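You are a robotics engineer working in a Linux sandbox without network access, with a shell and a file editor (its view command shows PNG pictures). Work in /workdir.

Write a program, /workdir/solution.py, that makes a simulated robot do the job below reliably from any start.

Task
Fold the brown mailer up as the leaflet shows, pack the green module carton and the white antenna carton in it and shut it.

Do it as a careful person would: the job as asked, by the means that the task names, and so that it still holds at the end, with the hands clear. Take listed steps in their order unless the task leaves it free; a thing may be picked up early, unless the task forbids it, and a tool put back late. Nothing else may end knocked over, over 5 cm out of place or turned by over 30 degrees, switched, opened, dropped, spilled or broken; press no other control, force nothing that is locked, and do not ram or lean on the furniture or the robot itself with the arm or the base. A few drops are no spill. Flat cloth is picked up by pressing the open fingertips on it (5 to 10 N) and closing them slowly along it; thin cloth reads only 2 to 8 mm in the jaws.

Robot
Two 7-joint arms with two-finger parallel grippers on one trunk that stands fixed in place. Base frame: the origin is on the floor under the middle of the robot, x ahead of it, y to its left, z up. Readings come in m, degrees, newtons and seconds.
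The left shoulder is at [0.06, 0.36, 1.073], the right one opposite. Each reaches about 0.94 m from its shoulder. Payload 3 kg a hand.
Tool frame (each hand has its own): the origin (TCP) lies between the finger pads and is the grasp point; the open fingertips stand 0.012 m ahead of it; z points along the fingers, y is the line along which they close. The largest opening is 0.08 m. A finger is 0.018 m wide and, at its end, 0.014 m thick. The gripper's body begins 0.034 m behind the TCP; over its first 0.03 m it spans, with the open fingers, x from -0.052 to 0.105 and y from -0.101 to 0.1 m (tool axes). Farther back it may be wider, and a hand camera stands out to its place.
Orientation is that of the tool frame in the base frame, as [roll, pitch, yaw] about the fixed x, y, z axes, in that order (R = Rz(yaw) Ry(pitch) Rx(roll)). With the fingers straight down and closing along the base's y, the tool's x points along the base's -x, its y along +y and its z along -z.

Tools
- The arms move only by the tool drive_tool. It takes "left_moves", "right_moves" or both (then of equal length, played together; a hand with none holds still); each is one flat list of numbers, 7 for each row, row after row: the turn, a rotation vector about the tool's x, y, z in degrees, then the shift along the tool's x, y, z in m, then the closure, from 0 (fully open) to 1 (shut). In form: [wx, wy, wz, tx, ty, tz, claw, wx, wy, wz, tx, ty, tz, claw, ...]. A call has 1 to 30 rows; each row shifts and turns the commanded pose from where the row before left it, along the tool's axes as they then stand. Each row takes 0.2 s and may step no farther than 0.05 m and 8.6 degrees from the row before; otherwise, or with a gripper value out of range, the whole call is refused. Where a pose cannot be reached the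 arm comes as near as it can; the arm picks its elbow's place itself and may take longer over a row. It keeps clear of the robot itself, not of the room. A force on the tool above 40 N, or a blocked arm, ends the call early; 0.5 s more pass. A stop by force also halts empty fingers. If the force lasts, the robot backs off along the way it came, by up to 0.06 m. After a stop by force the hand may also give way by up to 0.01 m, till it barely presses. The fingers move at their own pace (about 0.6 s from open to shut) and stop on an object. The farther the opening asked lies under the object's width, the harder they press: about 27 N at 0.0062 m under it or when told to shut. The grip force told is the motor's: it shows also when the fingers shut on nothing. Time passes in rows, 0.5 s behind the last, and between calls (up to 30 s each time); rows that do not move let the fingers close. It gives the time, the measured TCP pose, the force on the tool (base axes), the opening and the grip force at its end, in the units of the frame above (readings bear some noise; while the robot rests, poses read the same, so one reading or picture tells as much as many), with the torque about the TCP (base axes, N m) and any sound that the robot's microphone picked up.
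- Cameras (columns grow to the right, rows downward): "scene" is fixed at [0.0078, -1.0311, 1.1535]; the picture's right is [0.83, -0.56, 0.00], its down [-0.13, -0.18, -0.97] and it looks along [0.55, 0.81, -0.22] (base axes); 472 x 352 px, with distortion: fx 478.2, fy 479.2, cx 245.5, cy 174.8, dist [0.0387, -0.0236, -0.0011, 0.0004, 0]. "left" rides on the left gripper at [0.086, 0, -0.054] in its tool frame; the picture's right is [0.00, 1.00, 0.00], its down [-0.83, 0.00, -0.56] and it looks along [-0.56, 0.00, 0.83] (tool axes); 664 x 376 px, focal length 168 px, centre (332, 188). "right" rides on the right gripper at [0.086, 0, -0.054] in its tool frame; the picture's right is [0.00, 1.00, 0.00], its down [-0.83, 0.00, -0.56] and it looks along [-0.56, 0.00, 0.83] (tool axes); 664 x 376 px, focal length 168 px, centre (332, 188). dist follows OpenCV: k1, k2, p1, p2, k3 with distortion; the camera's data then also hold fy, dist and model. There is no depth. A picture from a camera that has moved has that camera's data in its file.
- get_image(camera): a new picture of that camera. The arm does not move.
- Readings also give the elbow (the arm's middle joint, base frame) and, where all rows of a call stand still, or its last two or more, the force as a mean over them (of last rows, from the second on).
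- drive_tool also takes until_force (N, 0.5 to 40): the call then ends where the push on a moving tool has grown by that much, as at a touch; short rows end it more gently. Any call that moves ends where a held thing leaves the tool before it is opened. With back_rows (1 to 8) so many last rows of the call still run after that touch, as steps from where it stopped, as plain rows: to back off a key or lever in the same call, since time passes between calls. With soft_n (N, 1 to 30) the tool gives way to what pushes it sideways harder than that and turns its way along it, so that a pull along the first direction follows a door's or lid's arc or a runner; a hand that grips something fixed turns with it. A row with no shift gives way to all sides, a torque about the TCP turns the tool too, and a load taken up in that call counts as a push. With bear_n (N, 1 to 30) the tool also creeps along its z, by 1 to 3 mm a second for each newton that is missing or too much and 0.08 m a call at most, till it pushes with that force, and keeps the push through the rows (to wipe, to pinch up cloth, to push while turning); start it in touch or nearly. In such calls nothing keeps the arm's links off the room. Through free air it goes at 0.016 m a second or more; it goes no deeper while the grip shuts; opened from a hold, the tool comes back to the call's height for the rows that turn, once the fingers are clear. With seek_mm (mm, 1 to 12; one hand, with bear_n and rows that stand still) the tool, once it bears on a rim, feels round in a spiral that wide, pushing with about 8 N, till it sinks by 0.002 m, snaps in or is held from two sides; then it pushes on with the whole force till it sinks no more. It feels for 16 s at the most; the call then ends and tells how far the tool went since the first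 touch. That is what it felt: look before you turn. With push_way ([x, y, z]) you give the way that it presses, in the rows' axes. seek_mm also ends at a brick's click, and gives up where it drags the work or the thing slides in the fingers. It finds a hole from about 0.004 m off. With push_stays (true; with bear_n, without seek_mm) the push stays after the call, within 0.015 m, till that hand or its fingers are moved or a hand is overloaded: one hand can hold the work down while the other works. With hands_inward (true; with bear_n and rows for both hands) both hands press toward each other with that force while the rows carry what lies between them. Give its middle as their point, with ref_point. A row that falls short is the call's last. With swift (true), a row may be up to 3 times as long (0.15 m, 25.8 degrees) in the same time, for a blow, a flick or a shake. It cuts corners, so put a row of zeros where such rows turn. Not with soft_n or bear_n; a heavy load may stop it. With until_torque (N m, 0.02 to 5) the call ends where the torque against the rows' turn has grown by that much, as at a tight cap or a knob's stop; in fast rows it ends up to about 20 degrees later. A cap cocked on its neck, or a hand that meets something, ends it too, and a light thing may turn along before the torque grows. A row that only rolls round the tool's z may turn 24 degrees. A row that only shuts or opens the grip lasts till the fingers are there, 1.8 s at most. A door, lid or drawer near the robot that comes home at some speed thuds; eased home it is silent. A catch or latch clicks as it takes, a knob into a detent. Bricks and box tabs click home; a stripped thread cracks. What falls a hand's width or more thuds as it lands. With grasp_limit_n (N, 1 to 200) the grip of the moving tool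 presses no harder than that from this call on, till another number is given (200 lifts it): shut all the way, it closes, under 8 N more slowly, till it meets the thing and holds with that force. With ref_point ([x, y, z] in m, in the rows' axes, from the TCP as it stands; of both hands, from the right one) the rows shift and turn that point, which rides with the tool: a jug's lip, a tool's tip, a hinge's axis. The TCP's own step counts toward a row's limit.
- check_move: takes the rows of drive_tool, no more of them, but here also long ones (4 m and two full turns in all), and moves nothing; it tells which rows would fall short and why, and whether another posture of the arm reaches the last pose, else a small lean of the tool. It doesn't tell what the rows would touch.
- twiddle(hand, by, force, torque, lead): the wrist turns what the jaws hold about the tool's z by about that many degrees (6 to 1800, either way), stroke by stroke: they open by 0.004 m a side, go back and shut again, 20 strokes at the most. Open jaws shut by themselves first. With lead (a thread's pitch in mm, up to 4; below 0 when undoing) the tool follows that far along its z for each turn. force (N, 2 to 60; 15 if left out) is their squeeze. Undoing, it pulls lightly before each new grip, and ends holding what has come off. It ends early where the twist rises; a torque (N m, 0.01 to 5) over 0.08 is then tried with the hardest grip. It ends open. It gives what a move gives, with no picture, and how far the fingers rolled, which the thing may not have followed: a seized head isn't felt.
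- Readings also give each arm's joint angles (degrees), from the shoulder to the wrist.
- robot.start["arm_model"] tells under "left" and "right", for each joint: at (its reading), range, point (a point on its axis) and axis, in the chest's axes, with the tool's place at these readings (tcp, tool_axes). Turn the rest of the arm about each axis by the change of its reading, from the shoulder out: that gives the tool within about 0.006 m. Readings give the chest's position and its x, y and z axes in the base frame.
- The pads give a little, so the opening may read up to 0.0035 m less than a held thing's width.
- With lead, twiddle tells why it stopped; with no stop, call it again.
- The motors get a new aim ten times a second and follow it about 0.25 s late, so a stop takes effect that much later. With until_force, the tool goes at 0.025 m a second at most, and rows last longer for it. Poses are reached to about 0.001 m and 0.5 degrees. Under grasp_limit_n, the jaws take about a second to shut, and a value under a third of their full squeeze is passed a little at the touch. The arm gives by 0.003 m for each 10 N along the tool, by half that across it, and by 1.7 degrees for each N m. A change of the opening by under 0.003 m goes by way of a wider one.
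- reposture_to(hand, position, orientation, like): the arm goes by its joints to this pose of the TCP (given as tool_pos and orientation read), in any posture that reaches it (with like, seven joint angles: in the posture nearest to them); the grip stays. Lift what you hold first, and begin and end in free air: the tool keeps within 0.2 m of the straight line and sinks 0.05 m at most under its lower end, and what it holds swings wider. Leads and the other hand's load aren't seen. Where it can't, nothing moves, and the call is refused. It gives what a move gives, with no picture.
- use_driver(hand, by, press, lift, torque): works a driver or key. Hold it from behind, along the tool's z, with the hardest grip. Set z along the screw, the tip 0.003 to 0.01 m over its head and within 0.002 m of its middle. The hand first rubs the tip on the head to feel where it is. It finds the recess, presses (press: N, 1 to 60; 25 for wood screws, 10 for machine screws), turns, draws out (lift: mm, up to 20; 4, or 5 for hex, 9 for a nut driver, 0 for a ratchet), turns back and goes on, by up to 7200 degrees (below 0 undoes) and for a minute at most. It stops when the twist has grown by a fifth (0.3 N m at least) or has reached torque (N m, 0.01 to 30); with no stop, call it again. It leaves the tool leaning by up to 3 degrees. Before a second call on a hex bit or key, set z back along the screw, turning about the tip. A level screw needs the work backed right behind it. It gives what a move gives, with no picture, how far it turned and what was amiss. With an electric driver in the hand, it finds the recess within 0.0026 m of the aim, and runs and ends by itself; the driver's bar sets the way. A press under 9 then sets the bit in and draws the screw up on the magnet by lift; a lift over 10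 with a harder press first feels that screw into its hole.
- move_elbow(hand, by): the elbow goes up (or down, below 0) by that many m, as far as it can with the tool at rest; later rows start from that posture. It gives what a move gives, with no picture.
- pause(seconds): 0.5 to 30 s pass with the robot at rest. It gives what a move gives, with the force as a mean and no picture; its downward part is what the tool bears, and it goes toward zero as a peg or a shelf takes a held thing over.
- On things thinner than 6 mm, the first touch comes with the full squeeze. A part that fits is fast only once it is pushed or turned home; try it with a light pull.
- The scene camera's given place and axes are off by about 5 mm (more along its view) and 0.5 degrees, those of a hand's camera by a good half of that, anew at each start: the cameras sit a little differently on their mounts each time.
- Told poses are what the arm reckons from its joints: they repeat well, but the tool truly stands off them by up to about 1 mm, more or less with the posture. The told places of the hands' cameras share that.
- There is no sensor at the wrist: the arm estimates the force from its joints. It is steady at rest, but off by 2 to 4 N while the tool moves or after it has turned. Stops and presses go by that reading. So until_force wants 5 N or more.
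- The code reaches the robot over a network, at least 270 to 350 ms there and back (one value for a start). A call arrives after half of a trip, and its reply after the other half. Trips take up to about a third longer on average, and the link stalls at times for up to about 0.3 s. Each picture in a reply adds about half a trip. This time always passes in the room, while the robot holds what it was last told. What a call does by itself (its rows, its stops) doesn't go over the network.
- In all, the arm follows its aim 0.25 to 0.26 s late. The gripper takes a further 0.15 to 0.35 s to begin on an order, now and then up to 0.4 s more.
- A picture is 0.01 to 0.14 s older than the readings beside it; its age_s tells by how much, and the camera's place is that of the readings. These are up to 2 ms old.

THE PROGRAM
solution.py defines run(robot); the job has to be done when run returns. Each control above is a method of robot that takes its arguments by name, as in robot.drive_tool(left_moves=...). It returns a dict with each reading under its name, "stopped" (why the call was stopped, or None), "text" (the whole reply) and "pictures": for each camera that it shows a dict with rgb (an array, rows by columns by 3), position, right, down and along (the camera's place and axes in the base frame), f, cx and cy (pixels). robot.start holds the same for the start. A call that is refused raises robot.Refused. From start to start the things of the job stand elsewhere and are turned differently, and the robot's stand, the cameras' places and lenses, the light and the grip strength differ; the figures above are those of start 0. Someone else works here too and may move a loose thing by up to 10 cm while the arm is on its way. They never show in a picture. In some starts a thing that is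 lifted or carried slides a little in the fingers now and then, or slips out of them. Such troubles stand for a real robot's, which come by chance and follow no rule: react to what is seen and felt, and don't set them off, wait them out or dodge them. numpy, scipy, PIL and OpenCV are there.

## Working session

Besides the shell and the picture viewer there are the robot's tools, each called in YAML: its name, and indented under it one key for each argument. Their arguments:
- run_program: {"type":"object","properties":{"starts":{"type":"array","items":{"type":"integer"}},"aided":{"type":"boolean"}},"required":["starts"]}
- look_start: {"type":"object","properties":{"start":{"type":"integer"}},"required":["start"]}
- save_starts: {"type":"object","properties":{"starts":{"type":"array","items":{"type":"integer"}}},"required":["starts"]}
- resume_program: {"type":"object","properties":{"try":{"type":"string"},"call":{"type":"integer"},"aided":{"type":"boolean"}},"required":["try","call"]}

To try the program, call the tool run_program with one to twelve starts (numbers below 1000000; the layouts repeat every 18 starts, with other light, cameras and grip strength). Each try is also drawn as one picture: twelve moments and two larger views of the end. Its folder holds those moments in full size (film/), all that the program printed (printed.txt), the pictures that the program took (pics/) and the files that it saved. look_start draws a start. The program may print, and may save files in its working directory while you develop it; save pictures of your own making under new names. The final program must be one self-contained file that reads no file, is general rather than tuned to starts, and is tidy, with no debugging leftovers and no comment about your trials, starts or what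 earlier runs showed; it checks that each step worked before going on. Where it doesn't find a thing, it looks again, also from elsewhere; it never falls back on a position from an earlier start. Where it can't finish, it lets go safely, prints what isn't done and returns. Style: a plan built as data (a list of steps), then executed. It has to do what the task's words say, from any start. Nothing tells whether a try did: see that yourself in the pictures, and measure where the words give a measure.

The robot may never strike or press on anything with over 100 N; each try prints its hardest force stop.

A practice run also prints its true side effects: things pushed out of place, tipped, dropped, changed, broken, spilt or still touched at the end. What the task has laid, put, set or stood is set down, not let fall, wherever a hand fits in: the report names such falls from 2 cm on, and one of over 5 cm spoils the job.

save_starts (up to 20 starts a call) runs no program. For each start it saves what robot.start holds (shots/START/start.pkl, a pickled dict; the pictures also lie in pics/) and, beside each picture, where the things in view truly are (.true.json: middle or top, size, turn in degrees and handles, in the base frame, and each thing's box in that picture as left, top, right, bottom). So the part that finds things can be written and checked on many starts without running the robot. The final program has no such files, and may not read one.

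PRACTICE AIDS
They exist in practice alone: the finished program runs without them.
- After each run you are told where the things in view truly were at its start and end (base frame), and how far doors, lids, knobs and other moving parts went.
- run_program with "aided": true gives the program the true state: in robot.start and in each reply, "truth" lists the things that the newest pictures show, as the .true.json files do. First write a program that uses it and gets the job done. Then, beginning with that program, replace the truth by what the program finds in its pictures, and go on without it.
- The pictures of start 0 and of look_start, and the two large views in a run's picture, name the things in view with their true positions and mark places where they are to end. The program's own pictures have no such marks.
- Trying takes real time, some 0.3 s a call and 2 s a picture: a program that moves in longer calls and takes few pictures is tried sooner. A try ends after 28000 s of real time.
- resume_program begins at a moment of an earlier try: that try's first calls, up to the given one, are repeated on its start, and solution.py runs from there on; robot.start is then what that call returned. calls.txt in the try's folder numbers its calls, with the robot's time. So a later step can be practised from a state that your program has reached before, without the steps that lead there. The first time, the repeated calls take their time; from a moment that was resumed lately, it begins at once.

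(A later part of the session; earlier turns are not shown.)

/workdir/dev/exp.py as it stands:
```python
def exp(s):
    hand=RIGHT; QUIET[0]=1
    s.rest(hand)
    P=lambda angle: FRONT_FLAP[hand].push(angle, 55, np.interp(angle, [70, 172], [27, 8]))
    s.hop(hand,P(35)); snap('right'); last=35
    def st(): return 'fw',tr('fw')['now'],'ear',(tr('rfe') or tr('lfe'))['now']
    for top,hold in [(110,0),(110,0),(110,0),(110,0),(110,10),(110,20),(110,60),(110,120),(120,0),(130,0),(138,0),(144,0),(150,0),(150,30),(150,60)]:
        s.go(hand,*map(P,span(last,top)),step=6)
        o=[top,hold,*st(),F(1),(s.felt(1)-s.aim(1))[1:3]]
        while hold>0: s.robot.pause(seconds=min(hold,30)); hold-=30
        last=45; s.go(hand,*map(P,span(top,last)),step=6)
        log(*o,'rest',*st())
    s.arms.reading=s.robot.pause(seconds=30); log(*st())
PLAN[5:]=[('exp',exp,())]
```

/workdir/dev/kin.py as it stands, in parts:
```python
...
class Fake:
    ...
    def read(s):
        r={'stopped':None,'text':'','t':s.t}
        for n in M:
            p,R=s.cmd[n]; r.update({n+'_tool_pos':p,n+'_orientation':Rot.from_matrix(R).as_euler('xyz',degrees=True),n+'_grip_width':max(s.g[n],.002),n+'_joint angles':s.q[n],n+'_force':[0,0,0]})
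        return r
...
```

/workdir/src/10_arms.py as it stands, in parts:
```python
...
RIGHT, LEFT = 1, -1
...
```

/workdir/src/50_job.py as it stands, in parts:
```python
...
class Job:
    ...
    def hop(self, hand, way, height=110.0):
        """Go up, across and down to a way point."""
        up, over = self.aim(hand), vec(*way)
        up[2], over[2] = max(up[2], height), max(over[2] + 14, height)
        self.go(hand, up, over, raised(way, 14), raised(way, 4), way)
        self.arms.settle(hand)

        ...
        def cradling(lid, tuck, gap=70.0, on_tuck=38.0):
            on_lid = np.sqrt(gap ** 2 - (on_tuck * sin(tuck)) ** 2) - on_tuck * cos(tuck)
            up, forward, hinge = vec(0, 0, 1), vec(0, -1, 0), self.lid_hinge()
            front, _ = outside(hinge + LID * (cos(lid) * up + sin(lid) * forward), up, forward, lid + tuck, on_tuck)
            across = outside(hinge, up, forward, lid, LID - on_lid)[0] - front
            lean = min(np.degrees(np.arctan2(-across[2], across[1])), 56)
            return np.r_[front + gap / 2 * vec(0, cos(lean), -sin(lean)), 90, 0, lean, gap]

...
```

```bash
cd /workdir; cat src/20_shape.py; cat src/50_job.py
```

```text
# The mailer's creases and edges when it lies flat.
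CARD = 3.0
FLOOR_U, FLOOR_V = 98.3, 61.5
WALL, LID, TUCK = 62.5, 119.5, 57.8
EAR_U, EAR = 94.5, 57.0
WING_U, WING = 87.0, 56.0
OUTER, RIDGE, INNER, TAB = 63.1, 6.8, 59.3, 3.0
SIDE = OUTER + RIDGE + INNER
BLANK_MIDDLE, BLANK_RADIUS = 55.0, 257.0
RIM = CARD + OUTER
CARTONS = {"green": (72.0, 46.0, 18.0), "white": (96.0, 30.0, 18.0)}


def whole(*half):
    return [*half, *[(-u, v) for u, v in reversed(half)]]


def list_panels():
    """Each panel's parent, a point of its crease, the way out from there, and its outline."""
    lid_v, tuck_v, ridge_u = FLOOR_V + WALL, FLOOR_V + WALL + LID, FLOOR_U + OUTER
    inner_u = ridge_u + RIDGE
    panels = {
        "floor": (None, (0, 0), (0, 1), whole((FLOOR_U, -FLOOR_V), (FLOOR_U, FLOOR_V))),
        "front": ("floor", (0, -FLOOR_V), (0, -1),
                  whole((5, 10 - lid_v), (11, -lid_v), (EAR_U, -lid_v), (EAR_U, -FLOOR_V))),
        "back": ("floor", (0, FLOOR_V), (0, 1), whole((EAR_U, FLOOR_V), (EAR_U, lid_v))),
        "lid": ("back", (0, lid_v), (0, 1), whole((WING_U + 1, lid_v), (WING_U + 1, tuck_v))),
        "tuck": ("lid", (0, tuck_v), (0, 1), whole((83, tuck_v), (83, 282), (77.5, 296), (64, tuck_v + TUCK))),
    }
    ear = [(EAR_U, 64), (152, 64), (152, 107), (130, 120), (EAR_U, 122)]
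    wing = [(WING_U, 126), (103, 131), (118, 141), (132, 157), (143, 177), (143, 219), (WING_U, 237)]
    for side in HANDS:
        for name, parent, crease, outline in (
                ("front ear", "front", EAR_U, [(u, -v) for u, v in reversed(ear)]),
                ("back ear", "back", EAR_U, ear),
                ("wing", "lid", WING_U, wing),
                ("outer", "floor", FLOOR_U, [(FLOOR_U, -62), (ridge_u, -63), (ridge_u, 63), (FLOOR_U, 62)]),
                ("ridge", ("outer", side), ridge_u, [(ridge_u, -59), (inner_u, -59), (inner_u, 59), (ridge_u, 59)]),
                ("inner", ("ridge", side), inner_u,
                 [(inner_u, -59), (inner_u + INNER, -56), (inner_u + INNER, 56), (inner_u, 59)])):
            panels[name, side] = (parent, (side * crease, 0), (side, 0), [(side * u, v) for u, v in outline[::side]])
    return panels


PANELS = list_panels()


def placements(angles):
    """For each panel, the turn and shift that take it from the flat blank to the folded one."""
    placed = {None: (np.eye(3), vec(0, 0, CARD / 2))}
    for name, (parent, crease, outward, _) in PANELS.items():
        axes, origin = placed[parent]
        bend = turn(*angles.get(name, 0) * vec(outward[1], -outward[0], 0))
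        crease = vec(*crease, 0)
        placed[name] = axes @ bend, origin + axes @ (crease - bend @ crease)
    return placed


class Flap:
    """A flap's plane of motion: r runs outward from its crease, z up from the table."""

    def __init__(self, crease, outward, length):
        self.crease, self.outward, self.length = vec(*crease), vec(*outward), length
        self.yaw = np.degrees(np.arctan2(outward[0], -outward[1]))

    def way(self, r, z, lean=0.0, yaw=0.0, gap=0.0):
        return np.r_[self.crease + r * self.outward, z, self.yaw + yaw, lean * self.outward, gap]

    def behind(self, angle, radius, aside=0.0):
        """A point of the flap's outside and the normal there; aside runs along u or v."""
        outward, along = np.r_[self.outward, 0], np.r_[np.abs(self.outward[::-1]), 0]
        return outside(np.r_[self.crease, CARD / 2] + aside * along, outward, vec(0, 0, 1), angle, radius)


def outside(hinge, flat, square, angle, radius):
    """A point and the normal on the outside of a panel that turns from flat toward square."""
    normal = sin(angle) * flat - cos(angle) * square
    return hinge + radius * (cos(angle) * flat + sin(angle) * square) + CARD / 2 * normal, normal


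def box_axes(way):
    """The tool's axes at a way point of the box frame."""
    return tool_axes(way + [0, 0, 0, 90, 0, 0, 0])


def stance(axes):
    """The yaw and leans of the box frame's way point that has these axes."""
    return angles_of(axes) - [90, 0, 0]


def touching(spot, yaw, lean_u, lean_v):
    """The way point at which the shut fingertips touch a panel at a spot (point, normal)."""
    point, normal = spot
    way = vec(*point, yaw, lean_u, lean_v, 0)
    axes = box_axes(way)
    way[:3] += normal * (np.abs(normal @ axes[:, :2]) @ [9, 14])
    return way


def blend(*keys, step=5.0):
    """Rows of numbers that run evenly through the keys, a step apart at most."""
    keys = np.array(keys, float)
    legs = [np.linspace(a, b, int(np.ceil(np.abs(b - a).max() / step)) + 1)[1:] for a, b in zip(keys, keys[1:])]
    return np.vstack([keys[0], *legs])


REST_POSTURE = (3, 8, 0, 136, 31, 41, -112)
FRONT_FLAP = {side: Flap((58 * side, -FLOOR_V), (0, -1), WALL) for side in HANDS}
BACK_FLAP = Flap((0, FLOOR_V), (0, 1), WALL)
SIDE_FLAP = Flap((FLOOR_U, 0), (1, 0), SIDE)
TUCK_FLAP = Flap((0, FLOOR_V + WALL + LID), (0, 1), TUCK)


class Job:
    def __init__(self, robot):
        self.robot = robot
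        self.arms = Arms(robot)
        self.box = None
        self.bends = {name: 0.0 for name in PANELS}
        self.first = RIGHT
        self.work_x = 470.0

    # Moves in the box frame.

    def go(self, hand, *ways, step=40.0):
        self.go_both({hand: ways}, step)

    def go_both(self, paths, step=40.0):
        self.arms.move({hand: [self.box.to_base(vec(*way)) for way in ways] for hand, ways in paths.items()}, step)

    def aim(self, hand):
        return self.box.to_local(self.arms.aim[hand])

    def felt(self, hand):
        return self.box.to_local(self.arms.felt(hand))

    def hop(self, hand, way, height=110.0):
        """Go up, across and down to a way point."""
        up, over = self.aim(hand), vec(*way)
        up[2], over[2] = max(up[2], height), max(over[2] + 14, height)
        self.go(hand, up, over, raised(way, 14), raised(way, 4), way)
        self.arms.settle(hand)

    def shift(self, hand, u=0.0, v=0.0, z=0.0, step=40.0):
        self.go(hand, self.aim(hand) + [u, v, z, 0, 0, 0, 0], step=step)

    def grip(self, hand, gap):
        self.arms.move({hand: [np.r_[self.arms.aim[hand][:6], gap]]})
        return self.arms.felt(hand)[6]

    def rest(self, *hands):
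        """Take hands up and out to their own sides, from where their cameras see the work."""
        paths = {}
        for hand in hands:
            up = self.arms.aim[hand].copy()
            up[2] = max(up[2], TABLE + 110)
            paths[hand] = [up, mirrored_base(hand, (560, -300, TABLE + 170, 90, 0, -20, 80))]
        self.arms.move(paths)
        for hand in hands:
            self.arms.reposture(hand, paths[hand][-1], REST_POSTURE)

    # Handling card.

    def press(self, hand, u, v, yaw, lean=15.0, depth=6.0, gap=0.0):
        """Hold the blank down with fingers that lean toward their camera."""
        way = vec(u, v, CARD + 9 * sin(lean), yaw, lean * sin(yaw), -lean * cos(yaw), gap)
        self.hop(hand, raised(way, 8), 70)
        self.go(hand, raised(way, -depth), step=2)

    def lift_edge(self, hand, flap, hold, top=52.0):
        """Lift a flat flap by friction on its edge, so that it stays a little off the table."""
        length = flap.length

        def corner(r, z):
            return flap.way(r + 9, z + 0.3, -2)

        def stuck():
            return ((self.felt(hand) - self.aim(hand))[:2]) @ flap.outward

        self.hop(hand, corner(length - 29, 9))
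        self.go(hand, corner(length - 29, 0.5), step=1.2)
        table = self.felt(hand)[2] - CARD + 0.2
        self.go(hand, corner(length - 29, 8), corner(length + 7, 8), corner(length + 7, 3), step=8)
        self.press(-hand, *hold, depth=8.5)
        z, slack = table + 0.6, 2.0
        self.go(hand, corner(length + 7, z), step=0.8)
        for r in np.arange(length + 5, length - 12, -1.2):
            z = max(z + 0.6 * (table + 0.3 - self.felt(hand)[2]), table - 1)
            self.go(hand, corner(r, z), step=1.5)
            slack = min(slack, stuck())
            if stuck() - slack > 2:
                break
        else:
            raise Trouble("the flap's edge was not felt")
        offset = r + stuck() - slack - length
        angles = np.r_[0, span(0, top, 5)]
        radii = length - np.interp(angles, [0, 10, 30, 50], [6, 7.5, 6.5, 4.5])
        arc = [corner(offset + r * cos(a), z + r * sin(a)) for a, r in zip(angles, radii)]
        away = np.r_[flap.outward, 0, 0, 0, 0, 0]
        brace = self.aim(-hand) + 4 * away
        self.go_both({hand: arc, -hand: [brace] * len(arc)})
        lifted = stuck() - slack > 1.8
        self.go_both({hand: [arc[-1] + 5 * away, arc[-1] + 0.7 * length * away],
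                      -hand: [brace + raised(-3 * away, 2)] * 2}, 8)
        if not lifted:
            raise Trouble("the flap's edge slipped off the fingers")

    def pinch(self, hand, flap, yaw, angle):
        """Get the open jaws round a lifted flap's edge, raise it to the angle and shut them."""
        gap, depth = 36.0, 20.0

        def round_edge(at, lean):
            r = flap.length * cos(at) + CARD / 2 * sin(at) - depth * sin(lean) - gap / 2 * cos(lean)
            z = CARD / 2 * (1 - cos(at)) + flap.length * sin(at) - depth * cos(lean) + gap / 2 * sin(lean)
            return flap.way(r, z, lean, yaw, gap)

        first = np.degrees(np.arcsin(26.5 / flap.length))
        last = angle - np.degrees(np.arcsin((gap - CARD) / 2 / flap.length))
        self.hop(hand, round_edge(first, 27) + np.r_[20 * flap.outward, 0, 0, 0, 0, 0])
        self.go(hand, *[round_edge(a, np.interp(a, [first, last], [27, 90 - angle])) for a in span(first, last)], step=4)
        if not 1.0 < self.grip(hand, 0) < 5.0:
            raise Trouble("the flap is not in the jaws")

    def swing(self, hand, flap, by, step=8.0):
        """Turn a pinched flap about its crease."""
        start = self.aim(hand)
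        crease = np.r_[flap.crease, CARD / 2]
        axis = vec(flap.outward[1], -flap.outward[0], 0)
        self.go(hand, *[np.r_[crease + turn(*(a * axis)) @ (start[:3] - crease), start[3],
                              start[4:6] - a * flap.outward, 0] for a in span(0, by)], step=step)

    def drag(self, hand, goal):
        """Slide the blank by the pinched flap to the goal frame."""
        held = self.aim(hand) + [0, 0, 3, 0, 0, 0, 0]
        first, last = (frame.point((0, BLANK_MIDDLE, 0)) for frame in (self.box, goal))
        path = []
        for part in np.linspace(0, 1, 25):
            heading = self.box.heading + wrap(goal.heading - self.box.heading) * np.clip(1.25 * part - 0.25, 0, 1)
            middle = first + (last - first) * min(1, 3 * part)
            origin = middle[:2] - BLANK_MIDDLE * vec(cos(heading), sin(heading))
            path.append(Frame(*origin, heading).to_base(held))
        self.arms.move({hand: path}, 12)
        self.box = goal
        self.shift(hand, z=-3, step=1.5)

    def let_go(self, hand, gap=60.0, back=45.0):
        self.grip(hand, gap)
        way = self.arms.aim[hand].copy()
        way[:3] -= back * tool_axes(way)[:, 2]
        self.arms.move({hand: [way]}, 15)

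    def recover(self):
        """Let go of everything, draw back and look again."""
        for hand in HANDS:
            if self.arms.aim[hand][2] < TABLE + 160:
                self.let_go(hand, max(self.arms.aim[hand][6], 20))
        self.rest(LEFT, RIGHT)
        self.locate()

    # The steps.

    def survey(self):
        self.rest(LEFT, RIGHT)
        self.locate()

    def turn_by_tuck(self):
        """A blank whose lid points at the robot is laid sideways, which brings its front wall in reach."""
        if abs(wrap(self.box.heading)) < 100:
            return
        hand = RIGHT if wrap(self.box.heading) < 0 else LEFT
        self.lift_edge(hand, TUCK_FLAP, (0, FLOOR_V + WALL + 40, 0, 27))
        self.pinch(hand, TUCK_FLAP, 90 * hand, 62)
        self.rest(-hand)
        self.swing(hand, TUCK_FLAP, 28)
        self.drag(hand, Frame(self.work_x, BLANK_MIDDLE * hand, -90 * hand))
        self.swing(hand, TUCK_FLAP, -28)
        self.let_go(hand)
        self.rest(hand)
        self.locate()

    def turn_by_front(self):
        hand = self.first = LEFT if wrap(self.box.heading) < 0 else RIGHT
        flap = FRONT_FLAP[hand]
        self.lift_edge(hand, flap, (48 * hand, 20, 180, 27))
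        self.pinch(hand, flap, 90 * hand, 62)
        self.rest(-hand)
        self.swing(hand, flap, 28)
        self.drag(hand, Frame(self.work_x, 0, 0))

    def break_back_crease(self):
        hand = self.first
        held = self.aim(hand)
        hold = vec(-60 * hand, FLOOR_V + 32, CARD + 6, 180, -21 * hand, 21, 0)

        def tilted(angle):
            return held + [0, 2 * FLOOR_V * (1 - cos(angle)), 2 * FLOOR_V * sin(angle), 0, 0, 0, 0]

        self.hop(-hand, raised(hold, 8), 70)
        self.go(-hand, raised(hold, -9), step=2)
        self.go(hand, *map(tilted, span(0, 88)), step=8)
        self.go(hand, *map(tilted, span(88, 42)), step=12)
        self.go(-hand, raised(hold, 15), step=6)
        self.go(-hand, hold + [-140 * hand, 0, 60, 0, 0, 0, 0])
        self.rest(-hand)
        self.go(hand, *map(tilted, span(42, 3)), step=12)
        self.go(hand, tilted(0.5), step=1.5)

    def hand_over(self):
        hand = self.first
        self.hold_side(-hand)
        self.let_go(hand)
        self.rest(hand)

    def hold_side(self, hand):
        self.press(hand, 190 * hand, 0, 90 * hand, lean=22, depth=8, gap=66)

    def fold_back_wall(self):
        hand = self.first

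        def pushing(angle, radius, u, lean_u, lean_v):
            return mirrored(hand, touching(BACK_FLAP.behind(angle, radius, u), -90, lean_u, lean_v))

        def sweep(*keys, step):
            self.go(hand, *[pushing(*key) for key in blend(*keys)], step=step)

        self.hop(hand, pushing(18, 135, 165, 55, 0), 130)
        K=[(18, 135, 165, 55, 0), (18, 135, 110, 55, 0), (35, 138, 110, 60, 0), (70, 145, 108, 58, 20), (125, 140, 106, 50, 28),
              (125, 130, 70, 35, 32), (125, 55, 30, 20, 32), (138, 55, 30, 20, 30), (150, 55, 30, 20, 28), (157, 55, 30, 20, 28)]
        for a,b in zip(K,K[1:]): sweep(a,b,step=12 if b[0]<130 else 3); log(F(hand),self.arms.reading['right_joint angles'])
        self.robot.pause(seconds=12)
        sweep((157, 55, 30, 20, 28), (125, 55, 30, 20, 32), (105, 130, 70, 35, 32), (100, 140, 106, 50, 28), (70, 145, 108, 58, 20), (70, 145, 190, 58, 20), step=12)
        self.rest(hand)
        self.locate()

    def fold_back_ear(self, side):
        hand = side * self.first

        def pushing(angle, radius, z, *stance):
            spot = outside(vec(EAR_U, FLOOR_V, z), vec(1, 0, 0), vec(0, -1, 0), angle, radius)
            return mirrored(hand, touching(spot, *stance))

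        keys = [(-48, 58, 36, 108, 40, 12), (0, 48, 36, 84, 42, -4), (40, 48, 35, 62, 32, -4), (62, 48, 32, 35, 12, 0),
                (80, 48, 30, 0, 0, 0), (110, 46, 30, 0, -4, -3), (140, 45, 30, 0, -4, -10), (185, 45, 30, 0, -4, -10)]
        path = [pushing(*key) for key in blend(*keys)]
        self.go(hand, path[0] + mirrored(hand, (50, 0, 20, 0, 0, 0, 0)), path[0])
        self.go(hand, *path, step=8)
        self.robot.pause(seconds=1)
        self.go(hand, *[pushing(*key) for key in blend(keys[-1], keys[-2], (60, 55, 30, 0, 0, 0), step=10)])
        self.shift(hand, u=70 * hand, v=-20, z=60)
        self.rest(hand)
        self.locate()

    def change_hands(self, side):
        hand = side * self.first
        self.shift(-hand, z=15, step=6)
        self.rest(-hand)
        self.hold_side(hand)

    def fold_front_wall(self, side):
        hand = side * self.first

        def pushing(angle):
            return touching(FRONT_FLAP[hand].behind(angle, 55, -28 * hand), 0, 0, -np.interp(angle, [70, 140], [27, 12]))

        self.hop(hand, pushing(35))
        self.go(hand, *map(pushing, span(35, 135)), step=5)
        self.go(hand, *map(pushing, span(135, 157)), step=3); log(F(hand))
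        self.robot.pause(seconds=12)
        self.go(hand, *map(pushing, span(157, 70, 10)), step=10)
        self.rest(hand)
        self.locate()

    def fold_front_ear(self, side):
        hand = side * self.first

        def pushing(angle, radius, z, *stance):
            spot = outside(vec(EAR_U, -FLOOR_V, z), vec(1, 0, 0), vec(0, 1, 0), angle, radius)
            return mirrored(hand, touching(spot, *stance))

        keys = [(-48, 48, 9, 0, 18, 0), (0, 60, 9, 0, 18, -3), (35, 54, 9, 0, 18, 0), (70, 46, 22, 0, 8, 4),
                (100, 42, 24, 0, 0, 4), (150, 42, 24, 0, 0, 4), (185, 42, 24, 0, 0, 4)]
        path = [pushing(*key) for key in blend(*keys, step=8)]
        self.hop(hand, path[0])
        self.go(hand, *path, step=8)
        self.robot.pause(seconds=1)
        self.go(hand, *[pushing(*key) for key in blend(keys[-1], keys[-3], (70, 50, 30, 0, 0, 4), step=10)])
        self.rest(hand)
        self.locate()

    def straighten_back(self, side):
        hand = side * self.first

        def pushing(angle):
            return mirrored(hand, touching(BACK_FLAP.behind(angle, 135, 120), 90, 55, 12))

        self.go(hand, pushing(52) + mirrored(hand, (70, 0, 0, 0, 0, 0, 0)), pushing(52))
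        self.go(hand, *map(pushing, span(52, 89)), pushing(75), step=8)
        self.shift(hand, u=70 * hand)
        self.rest(hand)
        self.locate()

    def hold_front(self, side):
        """Pinch the front wall, which sets it upright."""
        hand = side * self.first
        way = mirrored(hand, (50, -FLOOR_V, 45, 90, 30, 0, 30))
        self.hop(hand, way + [0, -8, 0, 0, 0, 0, 30])
        self.go(hand, way, step=4)
        if not 1.0 < self.grip(hand, 0) < 5.0:
            raise Trouble("the front wall is not in the jaws")

    def roll_side(self, side):
        hand = side * self.first
        self.rest(hand)
        self.hold_front(-side)
        held, rear = self.aim(-hand), vec(0, FLOOR_V, 0)

        def tilted(angle):
            return np.r_[rear + turn(-angle, 0, 0) @ (held[:3] - rear), stance(turn(-angle, 0, 0) @ box_axes(held)), 0]

        def raising(angle):
            lean = np.interp(angle, [5, 20, 50, 90], [24, 38, 38, 12])
            spot = SIDE_FLAP.behind(angle, np.interp(angle, [5, 20, 45], [129, 122, 114]), 0)
            return mirrored(hand, touching(spot, np.interp(angle, [35, 70], [90, 0]), lean, 0))

        def straddling(pad_u, z, clear=1.5):
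            gap = FLOOR_U + CARD / 2 + clear - pad_u
            return vec(pad_u + gap / 2, 0, z, 0, 0, 0, gap)

        self.hop(hand, raising(5.5) + mirrored(hand, (20, 0, 0, 0, 0, 0, 0)))
        self.go(-hand, *map(tilted, span(0, 25)), step=8)
        self.go(hand, raising(5.5), step=4)
        self.go(-hand, *map(tilted, span(25, 3)), step=8)
        self.go(-hand, held, raised(held, -5), step=2)
        self.go(hand, *map(raising, span(5.5, 90)), step=12)
        over = [(90, 0, 108, 0, 5, 0, 0), (78, 0, 96, 0, 0, 0, 0), straddling(74, 84, 24), straddling(77, 66, 27),
                straddling(77, 64, 27), straddling(56, 62, 6), straddling(54, 50, 4), straddling(60, 38),
                straddling(70, 30), straddling(77, 28), straddling(91, 35, 0)]
        for part in (over[:5],over[5:8],over[8:]): self.go(hand, *[mirrored(hand, way) for way in part], step=5)

    def seat_tabs(self, side):
        """Keep the rolled wall together with a light pinch and press its ridge down with the palm."""
        hand = side * self.first
        before = self.arms.clicks
        for gap in (8, 11.5, 6, 11.5, 8.5, 12):
            self.go(hand, mirrored(hand, (95, 0, 28, 0, 0, 0, gap)), step=4)
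            self.go(hand, *[mirrored(hand, (95, 0, 10, 0, 0, 0, gap))] * 3, step=1.5); log(F(hand))
            if self.arms.clicks > before:
                break
        else:
            raise Trouble("the tabs did not click into their slots")
        self.shift(hand, z=13, step=4)
        self.let_go(hand, 30, 60)
        self.let_go(-hand, 30)
        self.rest(LEFT, RIGHT)
        self.locate()

    def pick(self, hand, colour):
        x, y, yaw = self.find_carton(colour)
        grasp = vec(x, y, TABLE + 6, wrap(yaw, 45 * hand, 180), 0, 0, 80)
        self.arms.move({hand: [raised(grasp, 100)]})
        self.arms.move({hand: [raised(grasp, 25), grasp]}, 10)
        if abs(self.grip(hand, 0) - CARTONS[colour][1]) > 5:
            raise Trouble(f"the {colour} carton is not in the jaws")
        self.shift(hand, z=100, step=15)

    def pack(self, colour, hand):
        self.pick(hand, colour)
        lean = 12
        place = mirrored(hand, (33, 3, CARD + 6 + CARTONS[colour][1] / 2 * sin(lean), 0, -lean, 0, 0))
        self.go(hand, mirrored(hand, (300, 0, 110, 0, 0, 0, 0)), raised(place, 90), raised(place, 12), step=20)
        self.go(hand, place, step=2)
        self.grip(hand, CARTONS[colour][1] + 12)
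        self.shift(hand, z=95, step=15)
        self.shift(hand, u=260 * hand)
        self.rest(hand)
        self.locate()

    def on_lid(self, hand, u, along, inward, axes, gap):
        """A way point given in the lid's own frame, in which the lid stands upright at v = 0."""
        lid, hinge = turn(self.bends["back"] + self.bends["lid"] - 90, 0, 0), self.lid_hinge()
        return mirrored(hand, np.r_[hinge + lid @ vec(u, -inward, along), stance(lid @ axes), gap])

    def lid_hinge(self):
        return vec(0, FLOOR_V + WALL * cos(self.bends["back"]), CARD / 2 + WALL * sin(self.bends["back"]))

    def crease_tuck(self, hand):
        def pinching(angle, u=64, gap=0):
            axes = turn(angle, 0, 0) @ box_axes(vec(0, 0, 0, -90, 80, 0, 0))
            return self.on_lid(hand, u, LID + 38 * cos(angle), 38 * sin(angle), axes, gap)

        self.bends["back"] = 87
        self.hold_front(-hand * self.first)
        self.shift(-hand, z=-5, step=2)
        first = self.bends["tuck"]
        self.go(hand, pinching(first, 200, 60), pinching(first, 100, 60))
        self.go(hand, pinching(first, gap=60), step=10)
        if not 1.0 < self.grip(hand, 0) < 5.0:
            raise Trouble("the tuck flap is not in the jaws")
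        for a,b in ((first,30),(30,60),(60,95)): self.go(hand, *map(pinching, span(a, b)))
        self.go(hand, *map(pinching, span(95, 55, 8)))
        self.let_go(hand, 50, 120)

    def crease_wing(self, hand):
        axes = box_axes(vec(0, 0, 0, -90, 80, 0, 0))

        def pushing(angle, radius, gap):
            point, normal = outside(vec(WING_U, 0), vec(1, 0), vec(0, 1), angle, radius)
            u, inward = point + 7 * abs(normal[1]) * normal
            return self.on_lid(hand, u, 62, inward - 7 - gap / 2, axes, gap)

        if self.arms.aim[-hand][6] > 0:
            self.hold_front(-hand * self.first)
            self.shift(-hand, z=-5, step=2)
        first = pushing(-30, 52, 60)
        self.go(hand, first + mirrored(hand, (70, 0, 10, 0, 0, 0, 0)), first)
        K=[(-30, 52, 60), (10, 46, 60), (40, 46, 60), (90, 42, 60), (135, 40, 60)]
        for a,b in zip(K,K[1:]): self.go(hand, *[pushing(*key) for key in blend(a,b)], step=6)
        self.go(hand, *[self.on_lid(hand, u, 62, 2, axes, gap) for u, gap in ((55, 44), (52, 28), (51, 14), (51, 6))], step=2)
        snap()
        self.robot.pause(seconds=2)
        self.grip(hand, 80)
        self.go(hand, pushing(100, 66, 80), step=8)
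        self.shift(hand, u=120 * hand, step=15)
        self.let_go(-hand, 30)
        self.rest(LEFT, RIGHT)
        self.locate()

    def close_lid(self):
        """Cradle the corner of lid and tuck in the open jaws and turn it down till the tuck is in."""

        def cradling(lid, tuck, gap=70.0, on_tuck=38.0):
            on_lid = np.sqrt(gap ** 2 - (on_tuck * sin(tuck)) ** 2) - on_tuck * cos(tuck)
            up, forward, hinge = vec(0, 0, 1), vec(0, -1, 0), self.lid_hinge()
            front, _ = outside(hinge + LID * (cos(lid) * up + sin(lid) * forward), up, forward, lid + tuck, on_tuck)
            across = outside(hinge, up, forward, lid, LID - on_lid)[0] - front
            lean = min(np.degrees(np.arctan2(-across[2], across[1])), 56)
            return np.r_[front + gap / 2 * vec(0, cos(lean), -sin(lean)), 90, 0, lean, gap]

        hold = vec(-93.5, -10, RIM + 9, 90, -85, 0, 50)
        self.hop(LEFT, hold + [-60, 0, 6, 0, 0, 0, 0])
        self.go(LEFT, raised(hold, 6), step=15)
        self.go(LEFT, raised(hold, -3), step=1.5); log(F(LEFT))
        self.hop(RIGHT, cradling(-8, 25), 300)
        K=[(-8, 25), (0, 50), (4, 107), (30,107), (50,107), (69, 107)]
        for a,b in zip(K,K[1:]): self.go(RIGHT, *[cradling(*key) for key in blend(a,b)], step=6); log(F(RIGHT))
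        snap()
        self.go(RIGHT, (0, -29, self.aim(RIGHT)[2] + 3, 90, 0, 0, 80), (0, -29, RIM + 1, 90, 0, 0, 80), step=2)
        self.go(LEFT, raised(hold, 8), hold + [-90, 0, 30, 0, 0, 0, 0], step=15)
        self.rest(LEFT)
        self.hop(RIGHT, (0, -42, RIM + 15, 0, 0, 0, 70))
        self.go(RIGHT, (0, -42, RIM - 3, 0, 0, 0, 70), step=1.5); log(F(RIGHT))
        self.robot.pause(seconds=8)
        self.shift(RIGHT, z=20, step=3)
        self.rest(RIGHT)
        self.locate()
        self.robot.pause(seconds=10)
        self.locate()


def mirrored_base(hand, way):
    return vec(*way) * [1, hand, 1, hand, 1, hand, 1]


PLAN = [
    ("find the things", Job.survey, ()),
    ("lay the blank sideways", Job.turn_by_tuck, ()),
    ("turn the front to the robot", Job.turn_by_front, ()),
    ("raise the back wall", Job.break_back_crease, ()),
    ("hand over", Job.hand_over, ()),
    ("fold the back wall", Job.fold_back_wall, ()),
    ("fold the front wall", Job.fold_front_wall, (1,)),
    ("fold a back ear", Job.fold_back_ear, (1,)),
    ("fold a front ear", Job.fold_front_ear, (1,)),
    ("change hands", Job.change_hands, (1,)),
    ("fold a back ear", Job.fold_back_ear, (-1,)),
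    ("fold a front ear", Job.fold_front_ear, (-1,)),
    ("set the back wall upright", Job.straighten_back, (-1,)),
    ("roll a side wall", Job.roll_side, (1,)),
    ("seat its tabs", Job.seat_tabs, (1,)),
    ("roll a side wall", Job.roll_side, (-1,)),
    ("seat its tabs", Job.seat_tabs, (-1,)),
    ("pack the green carton", Job.pack, ("green", LEFT)),
    ("pack the white carton", Job.pack, ("white", RIGHT)),
    ("fold the tuck flap", Job.crease_tuck, (RIGHT,)),
    ("fold the right wing", Job.crease_wing, (RIGHT,)),
    ("fold the left wing", Job.crease_wing, (LEFT,)),
    ("shut the lid", Job.close_lid, ()),
]
```

```bash
cd /workdir; cat src/90_run.py; cat dev/build.py; cat dev/debug.py; cat dev/r.sh; cat dev/kin.py; cat /tmp/t1.py
```

```text
def run(robot):
    job = Job(robot)
    for name, step, arguments in PLAN:
        step(job, *arguments)
#!/usr/bin/env python3
# build.py [final] [from=RUN:STEP] [last=N] [truth=1] [joints=1]
import sys,glob,pickle,base64,os
os.chdir('/workdir')
o=dict(a.split('=') for a in sys.argv[1:] if '=' in a)
s=''.join(open(f).read() for f in sorted(glob.glob('src/*.py')))
if 'final' not in sys.argv:
    state='';first=0
    if 'from' in o:
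        r,first=o['from'].split(':'); run=sorted(glob.glob('runs/'+r+'*'))[-1]
        t,b=pickle.load(open(run+'/state_%s.pkl'%first,'rb')); state=base64.b64encode(b).decode()
        print('resume',run[5:],[l.split()[0] for l in open(run+'/calls.txt') if 'pause' in l and abs(float(l.split()[1])-t)<.26])
        first=o.get('first',first)
    s+='\nSTATE=%r;FIRST=%s;LAST=%s;TRUTH=%s;JOINTS=%s\n'%(state,first,o.get('last',99),o.get('truth',0),o.get('joints',0))+open('dev/debug.py').read()+(open('dev/exp.py').read() if 'exp' in sys.argv else '')
open('solution.py','w').write(s); compile(s,'solution.py','exec')


# ---- development wrapper ----
import pickle, base64, traceback
np.set_printoptions(precision=1,suppress=True,linewidth=200)
def log(*a): open('log.txt','a').write(' '.join(str(x) for x in a)+'\n')
def things(r):
    T=r.get('truth',[]); return T['things'] if isinstance(T,dict) else T
def abbr(n): return ''.join(w[0] for w in n[13:].split())
_last={}
def changes(r,full=False):
    out=[]
    for t in things(r):
        if t['name']=='brown mailer': k,v='box',(*[round(x*1000) for x in t['centre']],round(wrap(t['yaw']+90)),t['tilt'])
        elif t['name'].startswith('brown mailer') and 'now' in t: k,v=abbr(t['name']),round(t['now'])
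        elif 'carton' in t['name'] and 'centre' in t: k,v=t['name'][0].upper(),(*[round(x*1000) for x in t['centre']],round(t['yaw']),t['tilt'])
        else: continue
        if (full and v) or np.abs(np.array(_last.get(k,0))-v).max()>1: out.append('%s=%s'%(k,str(v).replace(' ',''))); _last[k]=v
    return ' '.join(sorted(out))
QUIET=[0]
def tr(k,r=None):
    for t in things(r or JOB.arms.reading):
        if t['name'].startswith('brown mailer') and abbr(t['name'])==k: return t
_drive=Arms.drive
def drive(s,paths,*a):
    try: _drive(s,paths,*a)
    finally:
        B=JOB.box or Frame(0,0,90); o=[]
        for h,ws in paths.items():
            c=B.to_local(ws[-1]); e=B.to_local(s.felt(h))-c
            o+=[HANDS[h][0].upper(),' '.join('%d'%round(x) for x in c)]+(['err',e[:6] if abs(e[3:6]).max()>1.2 else e[:3]] if abs(e[:6]).max()>1.2 else [])+(['w%.1f'%(e[6]+c[6])] if abs(e[6])>.6 else [])
            if JOINTS: o+=[[round(x) for x in s.reading[HANDS[h]+'_joint angles']]]
        if not QUIET[0]: log(s.reading['t'],*o,'|',changes(s.reading),*[l[:100] for l in s.reading['text'].split('\n') if not l.startswith(('left','right','t:','chest'))])
Arms.drive=drive
_rep=Arms.reposture
def rep(s,h,w,l):
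    t=s.reading['t']; _rep(s,h,w,l)
    if s.reading['t']>t: log(s.reading['t'],'reposture',h,(s.felt(h)-s.aim[h])[:6],[round(x) for x in s.reading[HANDS[h]+'_joint angles']])
Arms.reposture=rep
PIV={'back wall':(0,61.5),'front wall':(0,-61.5),'left outer wall':(-98.3,0),'right outer wall':(98.3,0)}
def true_frame(r):
    p=[];q=[]
    for t in things(r):
        if not t['name'].startswith('brown mailer'): continue
        n=t['name'][13:]
        if n=='':
            c=complex(*t['centre'][:2])*1000; p+=[-50,50]; q+=[c+k*np.exp(1j*np.radians(t['yaw'])) for k in (-50,50)]
        if n in PIV: p.append(complex(*PIV[n])); q.append(complex(*t['pivot'][:2])*1000)
    if len(p)<2: return None
    p=np.array(p);q=np.array(q); r=((q-q.mean())*np.conj(p-p.mean())).sum(); r/=abs(r); o=q.mean()-r*p.mean()
    return Frame(o.real,o.imag,wrap(np.degrees(np.angle(r))+90))
NAMES={'fw':'front','bw':'back','l':'lid','tf':'tuck',**{c+k:(n,sd) for c,sd in(('l',-1),('r',1)) for k,n in dict(fe='front ear',be='back ear',lw='wing',ow='outer',wt='ridge',iw='inner').items()}}
def true_bends(r): return {NAMES[abbr(t['name'])]:t['now'] for t in things(r) if t['name'].startswith('brown mailer') and 'now' in t}
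def true_carton(s,colour,*a,**k):
    for c in ('left','right','scene'):
        for t in things(s.robot.get_image(camera=c)):
            if t['name'].startswith(colour) and 'carton' in t['name']: return t['centre'][0]*1000,t['centre'][1]*1000,t['yaw']
if not hasattr(Job,'find_carton') or TRUTH: Job.find_carton=true_carton
def true_locate(s,*a,**k):
    for c in ('left','right','scene'):
        r=s.robot.get_image(camera=c); s.box=true_frame(r) or s.box; s.bends.update(true_bends(r))
    log('   pose',s.box.origin,round(s.box.heading,1),changes(r,True))
if not hasattr(Job,'locate') or TRUTH: Job.locate=true_locate
def snap(*cams):
    for c in cams or ('scene',): r=JOB.robot.get_image(camera=c)
    log('   snap',cams,changes(r))
def run(robot):
    global JOB
    JOB=job=Job(robot)
    if STATE:
        st=pickle.loads(base64.b64decode(STATE)); job.arms.aim=st.pop('aim')
        job.__dict__.update({k:(Frame(*v[1:]) if isinstance(v,tuple) and v[:1]==('Frame',) else v) for k,v in st.items()})
    for i,(name,step,args) in enumerate(PLAN+[('end',lambda j:0,())]):
        if i<FIRST: continue
        st={k:(('Frame',*v.origin[:2],v.heading) if isinstance(v,Frame) else v) for k,v in job.__dict__.items() if k not in('robot','arms')}
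        t=robot.pause(seconds=.5)['t']; st['aim']=job.arms.aim
        pickle.dump((t,pickle.dumps(st)),open('state_%d.pkl'%i,'wb')); log('STEP',i,name,args,t)
        if i>LAST: break
        for attempt in range(4):
            try: step(job,*args); break
            except Exception as e:
                log('FAIL',repr(e)[:150] if isinstance(e,Trouble) else traceback.format_exc(),[[round(x) for x in job.arms.reading[n+'_joint angles']] for n in ('left','right')]); snap('left','right','scene')
                if 'lift_edge' not in traceback.format_exc() or attempt==3 or not isinstance(e,Trouble): return
                job.recover()
def F(h): return vec(*JOB.arms.reading[HANDS[h]+'_force'])@JOB.box.axes
#!/bin/bash
# show last run's log (from STEP $S on) and montage
cd /workdir; R=$(ls runs | tail -1); echo $(date +%T) $R; awk -v s=${S:-0} '/^STEP/{n=$2} n>=s||/FAIL/' runs/$R/log.txt | grep -v -E "^[0-9.]+ [RL] [^e]*\| $" | tail -n ${N:-60} | cut -c1-${C:-330}; [ -n "$1" ] && python3 dev/mont.py $R "$@"; true
# offline arm model: FK/IK, fake robot, clearance to panels
import pickle,glob,numpy as np
from scipy.spatial.transform import Rotation as Rot
np.set_printoptions(precision=1,suppress=True,linewidth=200)
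M=pickle.load(open('/workdir/shots/0/start.pkl','rb'))['arm_model']
def fk(n,q):
    m=M[n]; R=np.eye(3); t=np.array([0,0,1.073]); P=[];A=[]
    for p,a,d in zip(np.array(m['point']),np.array(m['axis']),np.radians(np.array(q)-m['at'])):
        P.append(R@p+t);A.append(R@a); r=Rot.from_rotvec(a*d).as_matrix(); t=t+R@(p-r@p); R=R@r
    return R@m['tcp']+t,R@np.array(m['tool_axes']).T,np.array(P),np.array(A)
def ik(n,q,p,R,it=12):
    q=np.array(q,float); lo,hi=np.array(M[n]['range']).T
    for i in range(it):
        x,X,P,A=fk(n,q); e=np.r_[p-x,Rot.from_matrix(R@X.T).as_rotvec()*.3]
        J=np.vstack([np.cross(A,x-P).T,A.T*.3]); Ji=J.T@np.linalg.inv(J@J.T+1e-4*np.eye(6))
        z=np.zeros(7); z[2]=-np.radians(q[2])*.3
        d=Ji@e+(np.eye(7)-Ji@J)@z*(i<it-3)
        q=np.clip(q+np.clip(np.degrees(d),-8,8),lo,hi)
    return q,np.linalg.norm(e)*1000
class Fake:
    Refused=RuntimeError
    def __init__(s,q=None):
        s.q=q or {n:np.array([3,8,0,136,31,41,-112.]) for n in M}; s.cmd={n:fk(n,s.q[n])[:2] for n in M}; s.g={n:.08 for n in M}; s.t=0; s.hook=None; s.say=True
    def read(s):
        r={'stopped':None,'text':'','t':s.t}
        for n in M:
            p,R=s.cmd[n]; r.update({n+'_tool_pos':p,n+'_orientation':Rot.from_matrix(R).as_euler('xyz',degrees=True),n+'_grip_width':max(s.g[n],.002),n+'_joint angles':s.q[n],n+'_force':[0,0,0]})
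        return r
    def pause(s,seconds): s.t+=seconds+.4; return s.read()
    def reposture_to(s,hand,position,orientation,like):
        s.cmd[hand]=np.array(position),Rot.from_euler('xyz',orientation,degrees=True).as_matrix(); s.q[hand]=ik(hand,like,*s.cmd[hand],60)[0]
        if s.say: print('  reposture',hand)
        return s.read()
    def drive_tool(s,**k):
        rows={n:np.reshape(k[n+'_moves'],(-1,7)) for n in M if n+'_moves' in k}; Q={n:[] for n in rows}; E=0; out=[]
        for i in range(len(next(iter(rows.values())))):
            for n,r in rows.items():
                p,R=s.cmd[n]; s.cmd[n]=p+R@r[i,3:6],R@Rot.from_rotvec(r[i,:3],degrees=True).as_matrix(); s.g[n]=.08*(1-r[i,6])
                s.q[n],e=ik(n,s.q[n],*s.cmd[n]); Q[n].append(s.q[n]); E=max(E,e)
            s.t+=.2
            if s.hook: out.append(s.hook(s))
        s.t+=.9
        for n in rows:
            q=np.array(Q[n]); lo,hi=np.array(M[n]['range']).T; m=np.minimum(q-lo,hi-q).min(0)
            s.margin=min(getattr(s,'margin',99),m.min())
            if s.say: print('%5.1f'%s.t,n[0],np.round(s.q[n]).astype(int),'margin J%d %d'%(m.argmin()+1,m.min()),'ERR %.0f'%E if E>1 else '',min(out) if out else '')
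        return s.read()
def parts(n,q,gap):
    """solid parts: boxes (name,centre,R,half) and capsules (name,a,b,r), mm"""
    x,X,P,A=fk(n,q); tip=x*1000+12*X[:,2]; P=P*1000; B=lambda nm,c,h:(nm,tip+X@c,X,np.array(h,float)); T=lambda *c:tip+X@c
    boxes=[B('finger',(0,k*(gap/2+7),-9),(9,7,9)) for k in(1,-1)]+[B('finger2',(0,k*(gap/2+16),-35),(10,14,12)) for k in(1,-1)]+[B('body',(0,0,-58),(21,100,12)),B('body2',(0,0,-90),(31,102,22))]
    caps=[('cam',T(90,0,-72),T(50,0,-100),13),('j7',T(0,0,-125),T(0,0,-220),48),('j6',P[5]-A[5]*20,P[5]+A[5]*20,58),('fore',P[3],P[4],55)]
    return boxes,caps
def clearance(pts,n,q,gap,skip=()):
    b,c=parts(n,q,gap); o=[]
    for nm,ce,R,h in b:
        d=np.abs((pts-ce)@R)-h; o.append(((np.linalg.norm(np.maximum(d,0),axis=1)+np.minimum(d.max(1),0)).min(),nm))
    for nm,a,e,r in c:
        t=np.clip((pts-a)@(e-a)/((e-a)@(e-a)),0,1); o.append((np.linalg.norm(pts-a-t[:,None]*(e-a),axis=1).min()-r,nm))
    d,nm=min(x for x in o if x[1] not in skip); return round(d),nm
def lib():
    g={}; exec(''.join(open(f).read() for f in sorted(glob.glob('/workdir/src/*.py'))),g)
    g.update(log=lambda *a:0,snap=lambda *a:0,F=lambda *a:0); g['Job'].locate=lambda s,*a,**k:0
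    return g
def cloud(g,box,angles,skip=()):
    import cv2
    out={}; pl=g['placements'](angles)
    for n,(_,_,_,o) in g['PANELS'].items():
        if n in skip: continue
        o=np.array(o,float); e=np.vstack([np.linspace(a,b,int(np.linalg.norm(b-a)/4)+2) for a,b in zip(o,np.roll(o,-1,0))])
        G=[(u,v) for u in np.arange(o[:,0].min(),o[:,0].max(),7) for v in np.arange(o[:,1].min(),o[:,1].max(),7) if cv2.pointPolygonTest(o.astype('f4'),(u,v),False)>0]
        p=np.vstack([e]+([G] if G else [])); R,t=pl[n]; out[n]=box.point(p@R[:,:2].T+t)
    return out
def watch(r,g,box,angles,hands=('right',),skip=(),parts_skip=()):
    C=cloud(g,box,angles,skip)
    r.hook=lambda s:min((*clearance(p,h,s.q[h],s.g[h]*1000,parts_skip),str(n)) for n,p in C.items() for h in hands)
import sys; sys.path.insert(0,'/workdir/dev')
from kin import *
g=lib();globals().update(g)
for x in (474,):
  r=Fake(); j=Job(r); j.box=Frame(x,-2,0); j.rest(LEFT,RIGHT)
  A={n:90 for n in PANELS}; A.update({'floor':0,'lid':0,'tuck':50,'back':87}); j.bends=A
  watch(r,g,j.box,A,hands=('left','right'))
  j.close_lid()
```

```bash
cd /workdir; ls pics runs | tail -70 | tr '\n' ' '; python3 /tmp/t1.py
```

```text
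pics: leaf.png m.png m1.png m2.png rect.png  runs: 002_start0 003_start0 004_start0 005_start0 006_start0 007_start0 008_start0 009_start0 010_start11 011_start11 012_start11 013_start11 014_start11 015_start11 016_start11 017_start11 018_start0 019_start0 020_start0 021_start0 022_start0 023_start0 024_start0 025_start0 026_start0 027_start0 028_start0 029_start0 030_start0 031_start0 032_start0 033_start0 034_start0 035_start0 036_start0 037_start0 038_start0 039_start0 040_start0 041_start0 042_start0 043_start0 044_start0 045_start0 046_start0 047_start0 048_start0 049_start0 050_start0 051_start0 052_start0 053_start0 054_start0 055_start0 056_start0 057_start0   2.2 l [   2    6    0  136   31   42 -112] margin J4 38  
  2.2 r [   2    6    0  136   31   42 -112] margin J4 37  
  9.1 l [ -1  25   0 140  87  81   3] margin J4 33  (73, 'finger', "('wing', -1)")
 11.0 l [  0  33   0 137  89  85  10] margin J4 34  (56, 'finger', "('outer', -1)")
 12.7 l [  8  34   1 136  97  83  10] margin J4 37  (6, 'finger', "('wing', -1)")
 14.8 l [  8  35   0 135  98  84   9] margin J4 38  (-1, 'finger', "('outer', -1)")
 19.1 r [ 26  68   0  35  27 127 -58] margin J4 14 ERR 64 (-1, 'finger', "('outer', -1)")
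 22.2 r [ 28  53   0  62  25 115 -62] margin J4 29  (-3, 'finger', 'tuck')
 25.7 r [ 29  51   0  71  24 107 -65] margin J2 45  (-9, 'finger2', 'tuck')
 29.2 r [ 35  29   0 106  17  69 -64] margin J2 48  (-22, 'body2', 'tuck')
 31.9 r [ 41  21   0 124   8  41 -56] margin J4 49  (-39, 'j7', 'tuck')
 34.6 r [ 44  21  -3 135 -22  17 -27] margin J4 38  (-28, 'j7', 'tuck')
 38.1 r [ 43  22   0 132   0  26 -47] margin J4 39  (-6, 'body2', 'tuck')
 40.6 l [ -4  29   0 139  84  86  12] margin J4 35  (-4, 'body2', 'lid')
 47.5 l [   2    6    0  136   37   43 -105] margin J4 33  (-4, 'body2', 'lid')
 48.8 l [   2    6    0  136   31   42 -112] margin J4 38  (-4, 'body2', 'lid')
 53.1 r [ 44  19   0 134   0  27  44] margin J4 39  (-20, 'body2', 'tuck')
 56.4 r [ 44  22   0 134   0  25  44] margin J4 39  (10, 'finger', 'front')
 67.1 r [ 44  19   0 134   0  27  44] margin J4 39  (11, 'finger', 'front')
 71.0 r [   3    6    0  136   31   42 -112] margin J4 30  (3, 'j7', 'tuck')
```

View /workdir/pics/leaf.png

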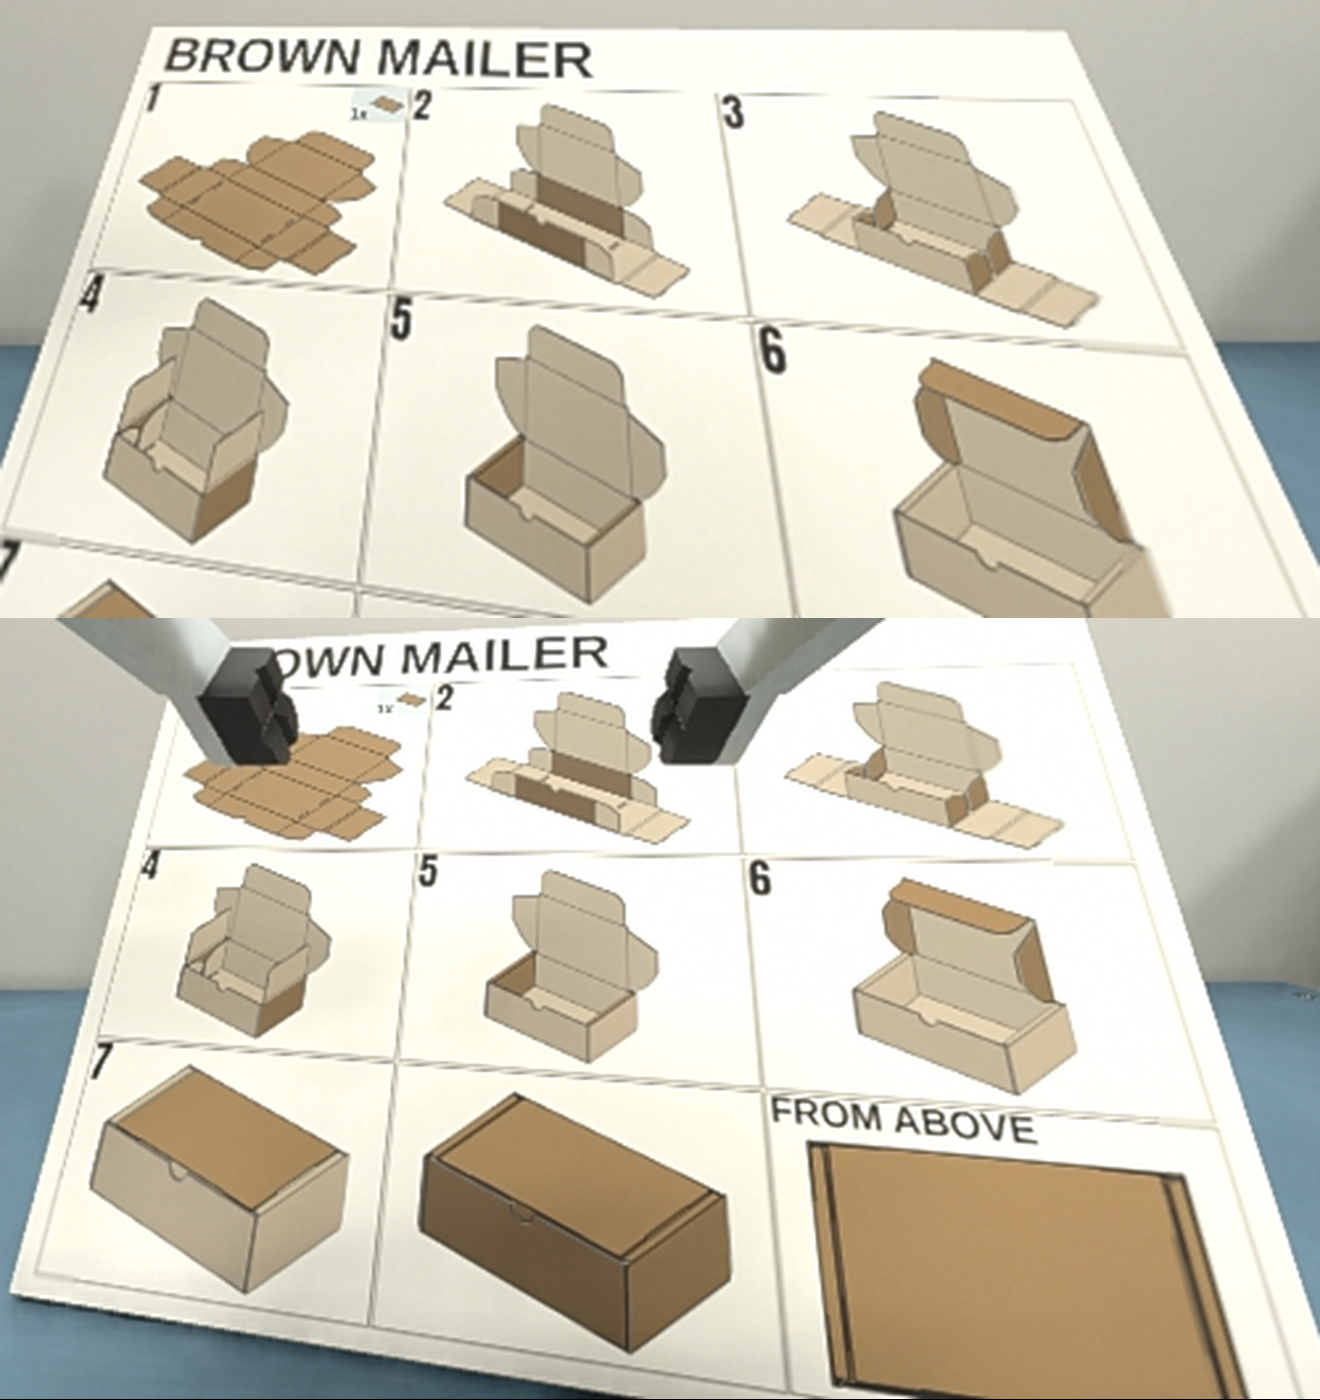

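```bash
cd /workdir; python3 - <<'E'
s=open('src/50_job.py').read()
s=s.replace("lean = min(np.degrees(np.arctan2(-across[2], across[1])), 56)","lean = min(np.degrees(np.arctan2(-across[2], across[1])), np.interp(tuck, [25, 70], [35, 56]))")
s=s.replace("self.hop(RIGHT, cradling(-8, 25), 300)","self.hop(RIGHT, cradling(-8, 25), 270)")
open('src/50_job.py','w').write(s)
E
python3 /tmp/t1.py | sed -n 7,12p; python3 dev/build.py from=057:19 last=21
```

```text
 18.7 r [ 29  43   0  72  16  96 -64] margin J4 39  (-1, 'finger', "('outer', -1)")
 21.8 r [ 29  45   0  72  21 104 -64] margin J2 53  (-4, 'finger', 'tuck')
 25.3 r [ 29  51   0  71  24 107 -65] margin J2 47  (-9, 'finger2', 'tuck')
 28.8 r [ 35  29   0 106  17  69 -64] margin J2 48  (-22, 'body2', 'tuck')
 31.5 r [ 41  21   0 124   8  41 -56] margin J4 49  (-39, 'j7', 'tuck')
 34.2 r [ 44  21  -3 135 -22  17 -27] margin J4 38  (-28, 'j7', 'tuck')
resume 057_start0 ['238']
```

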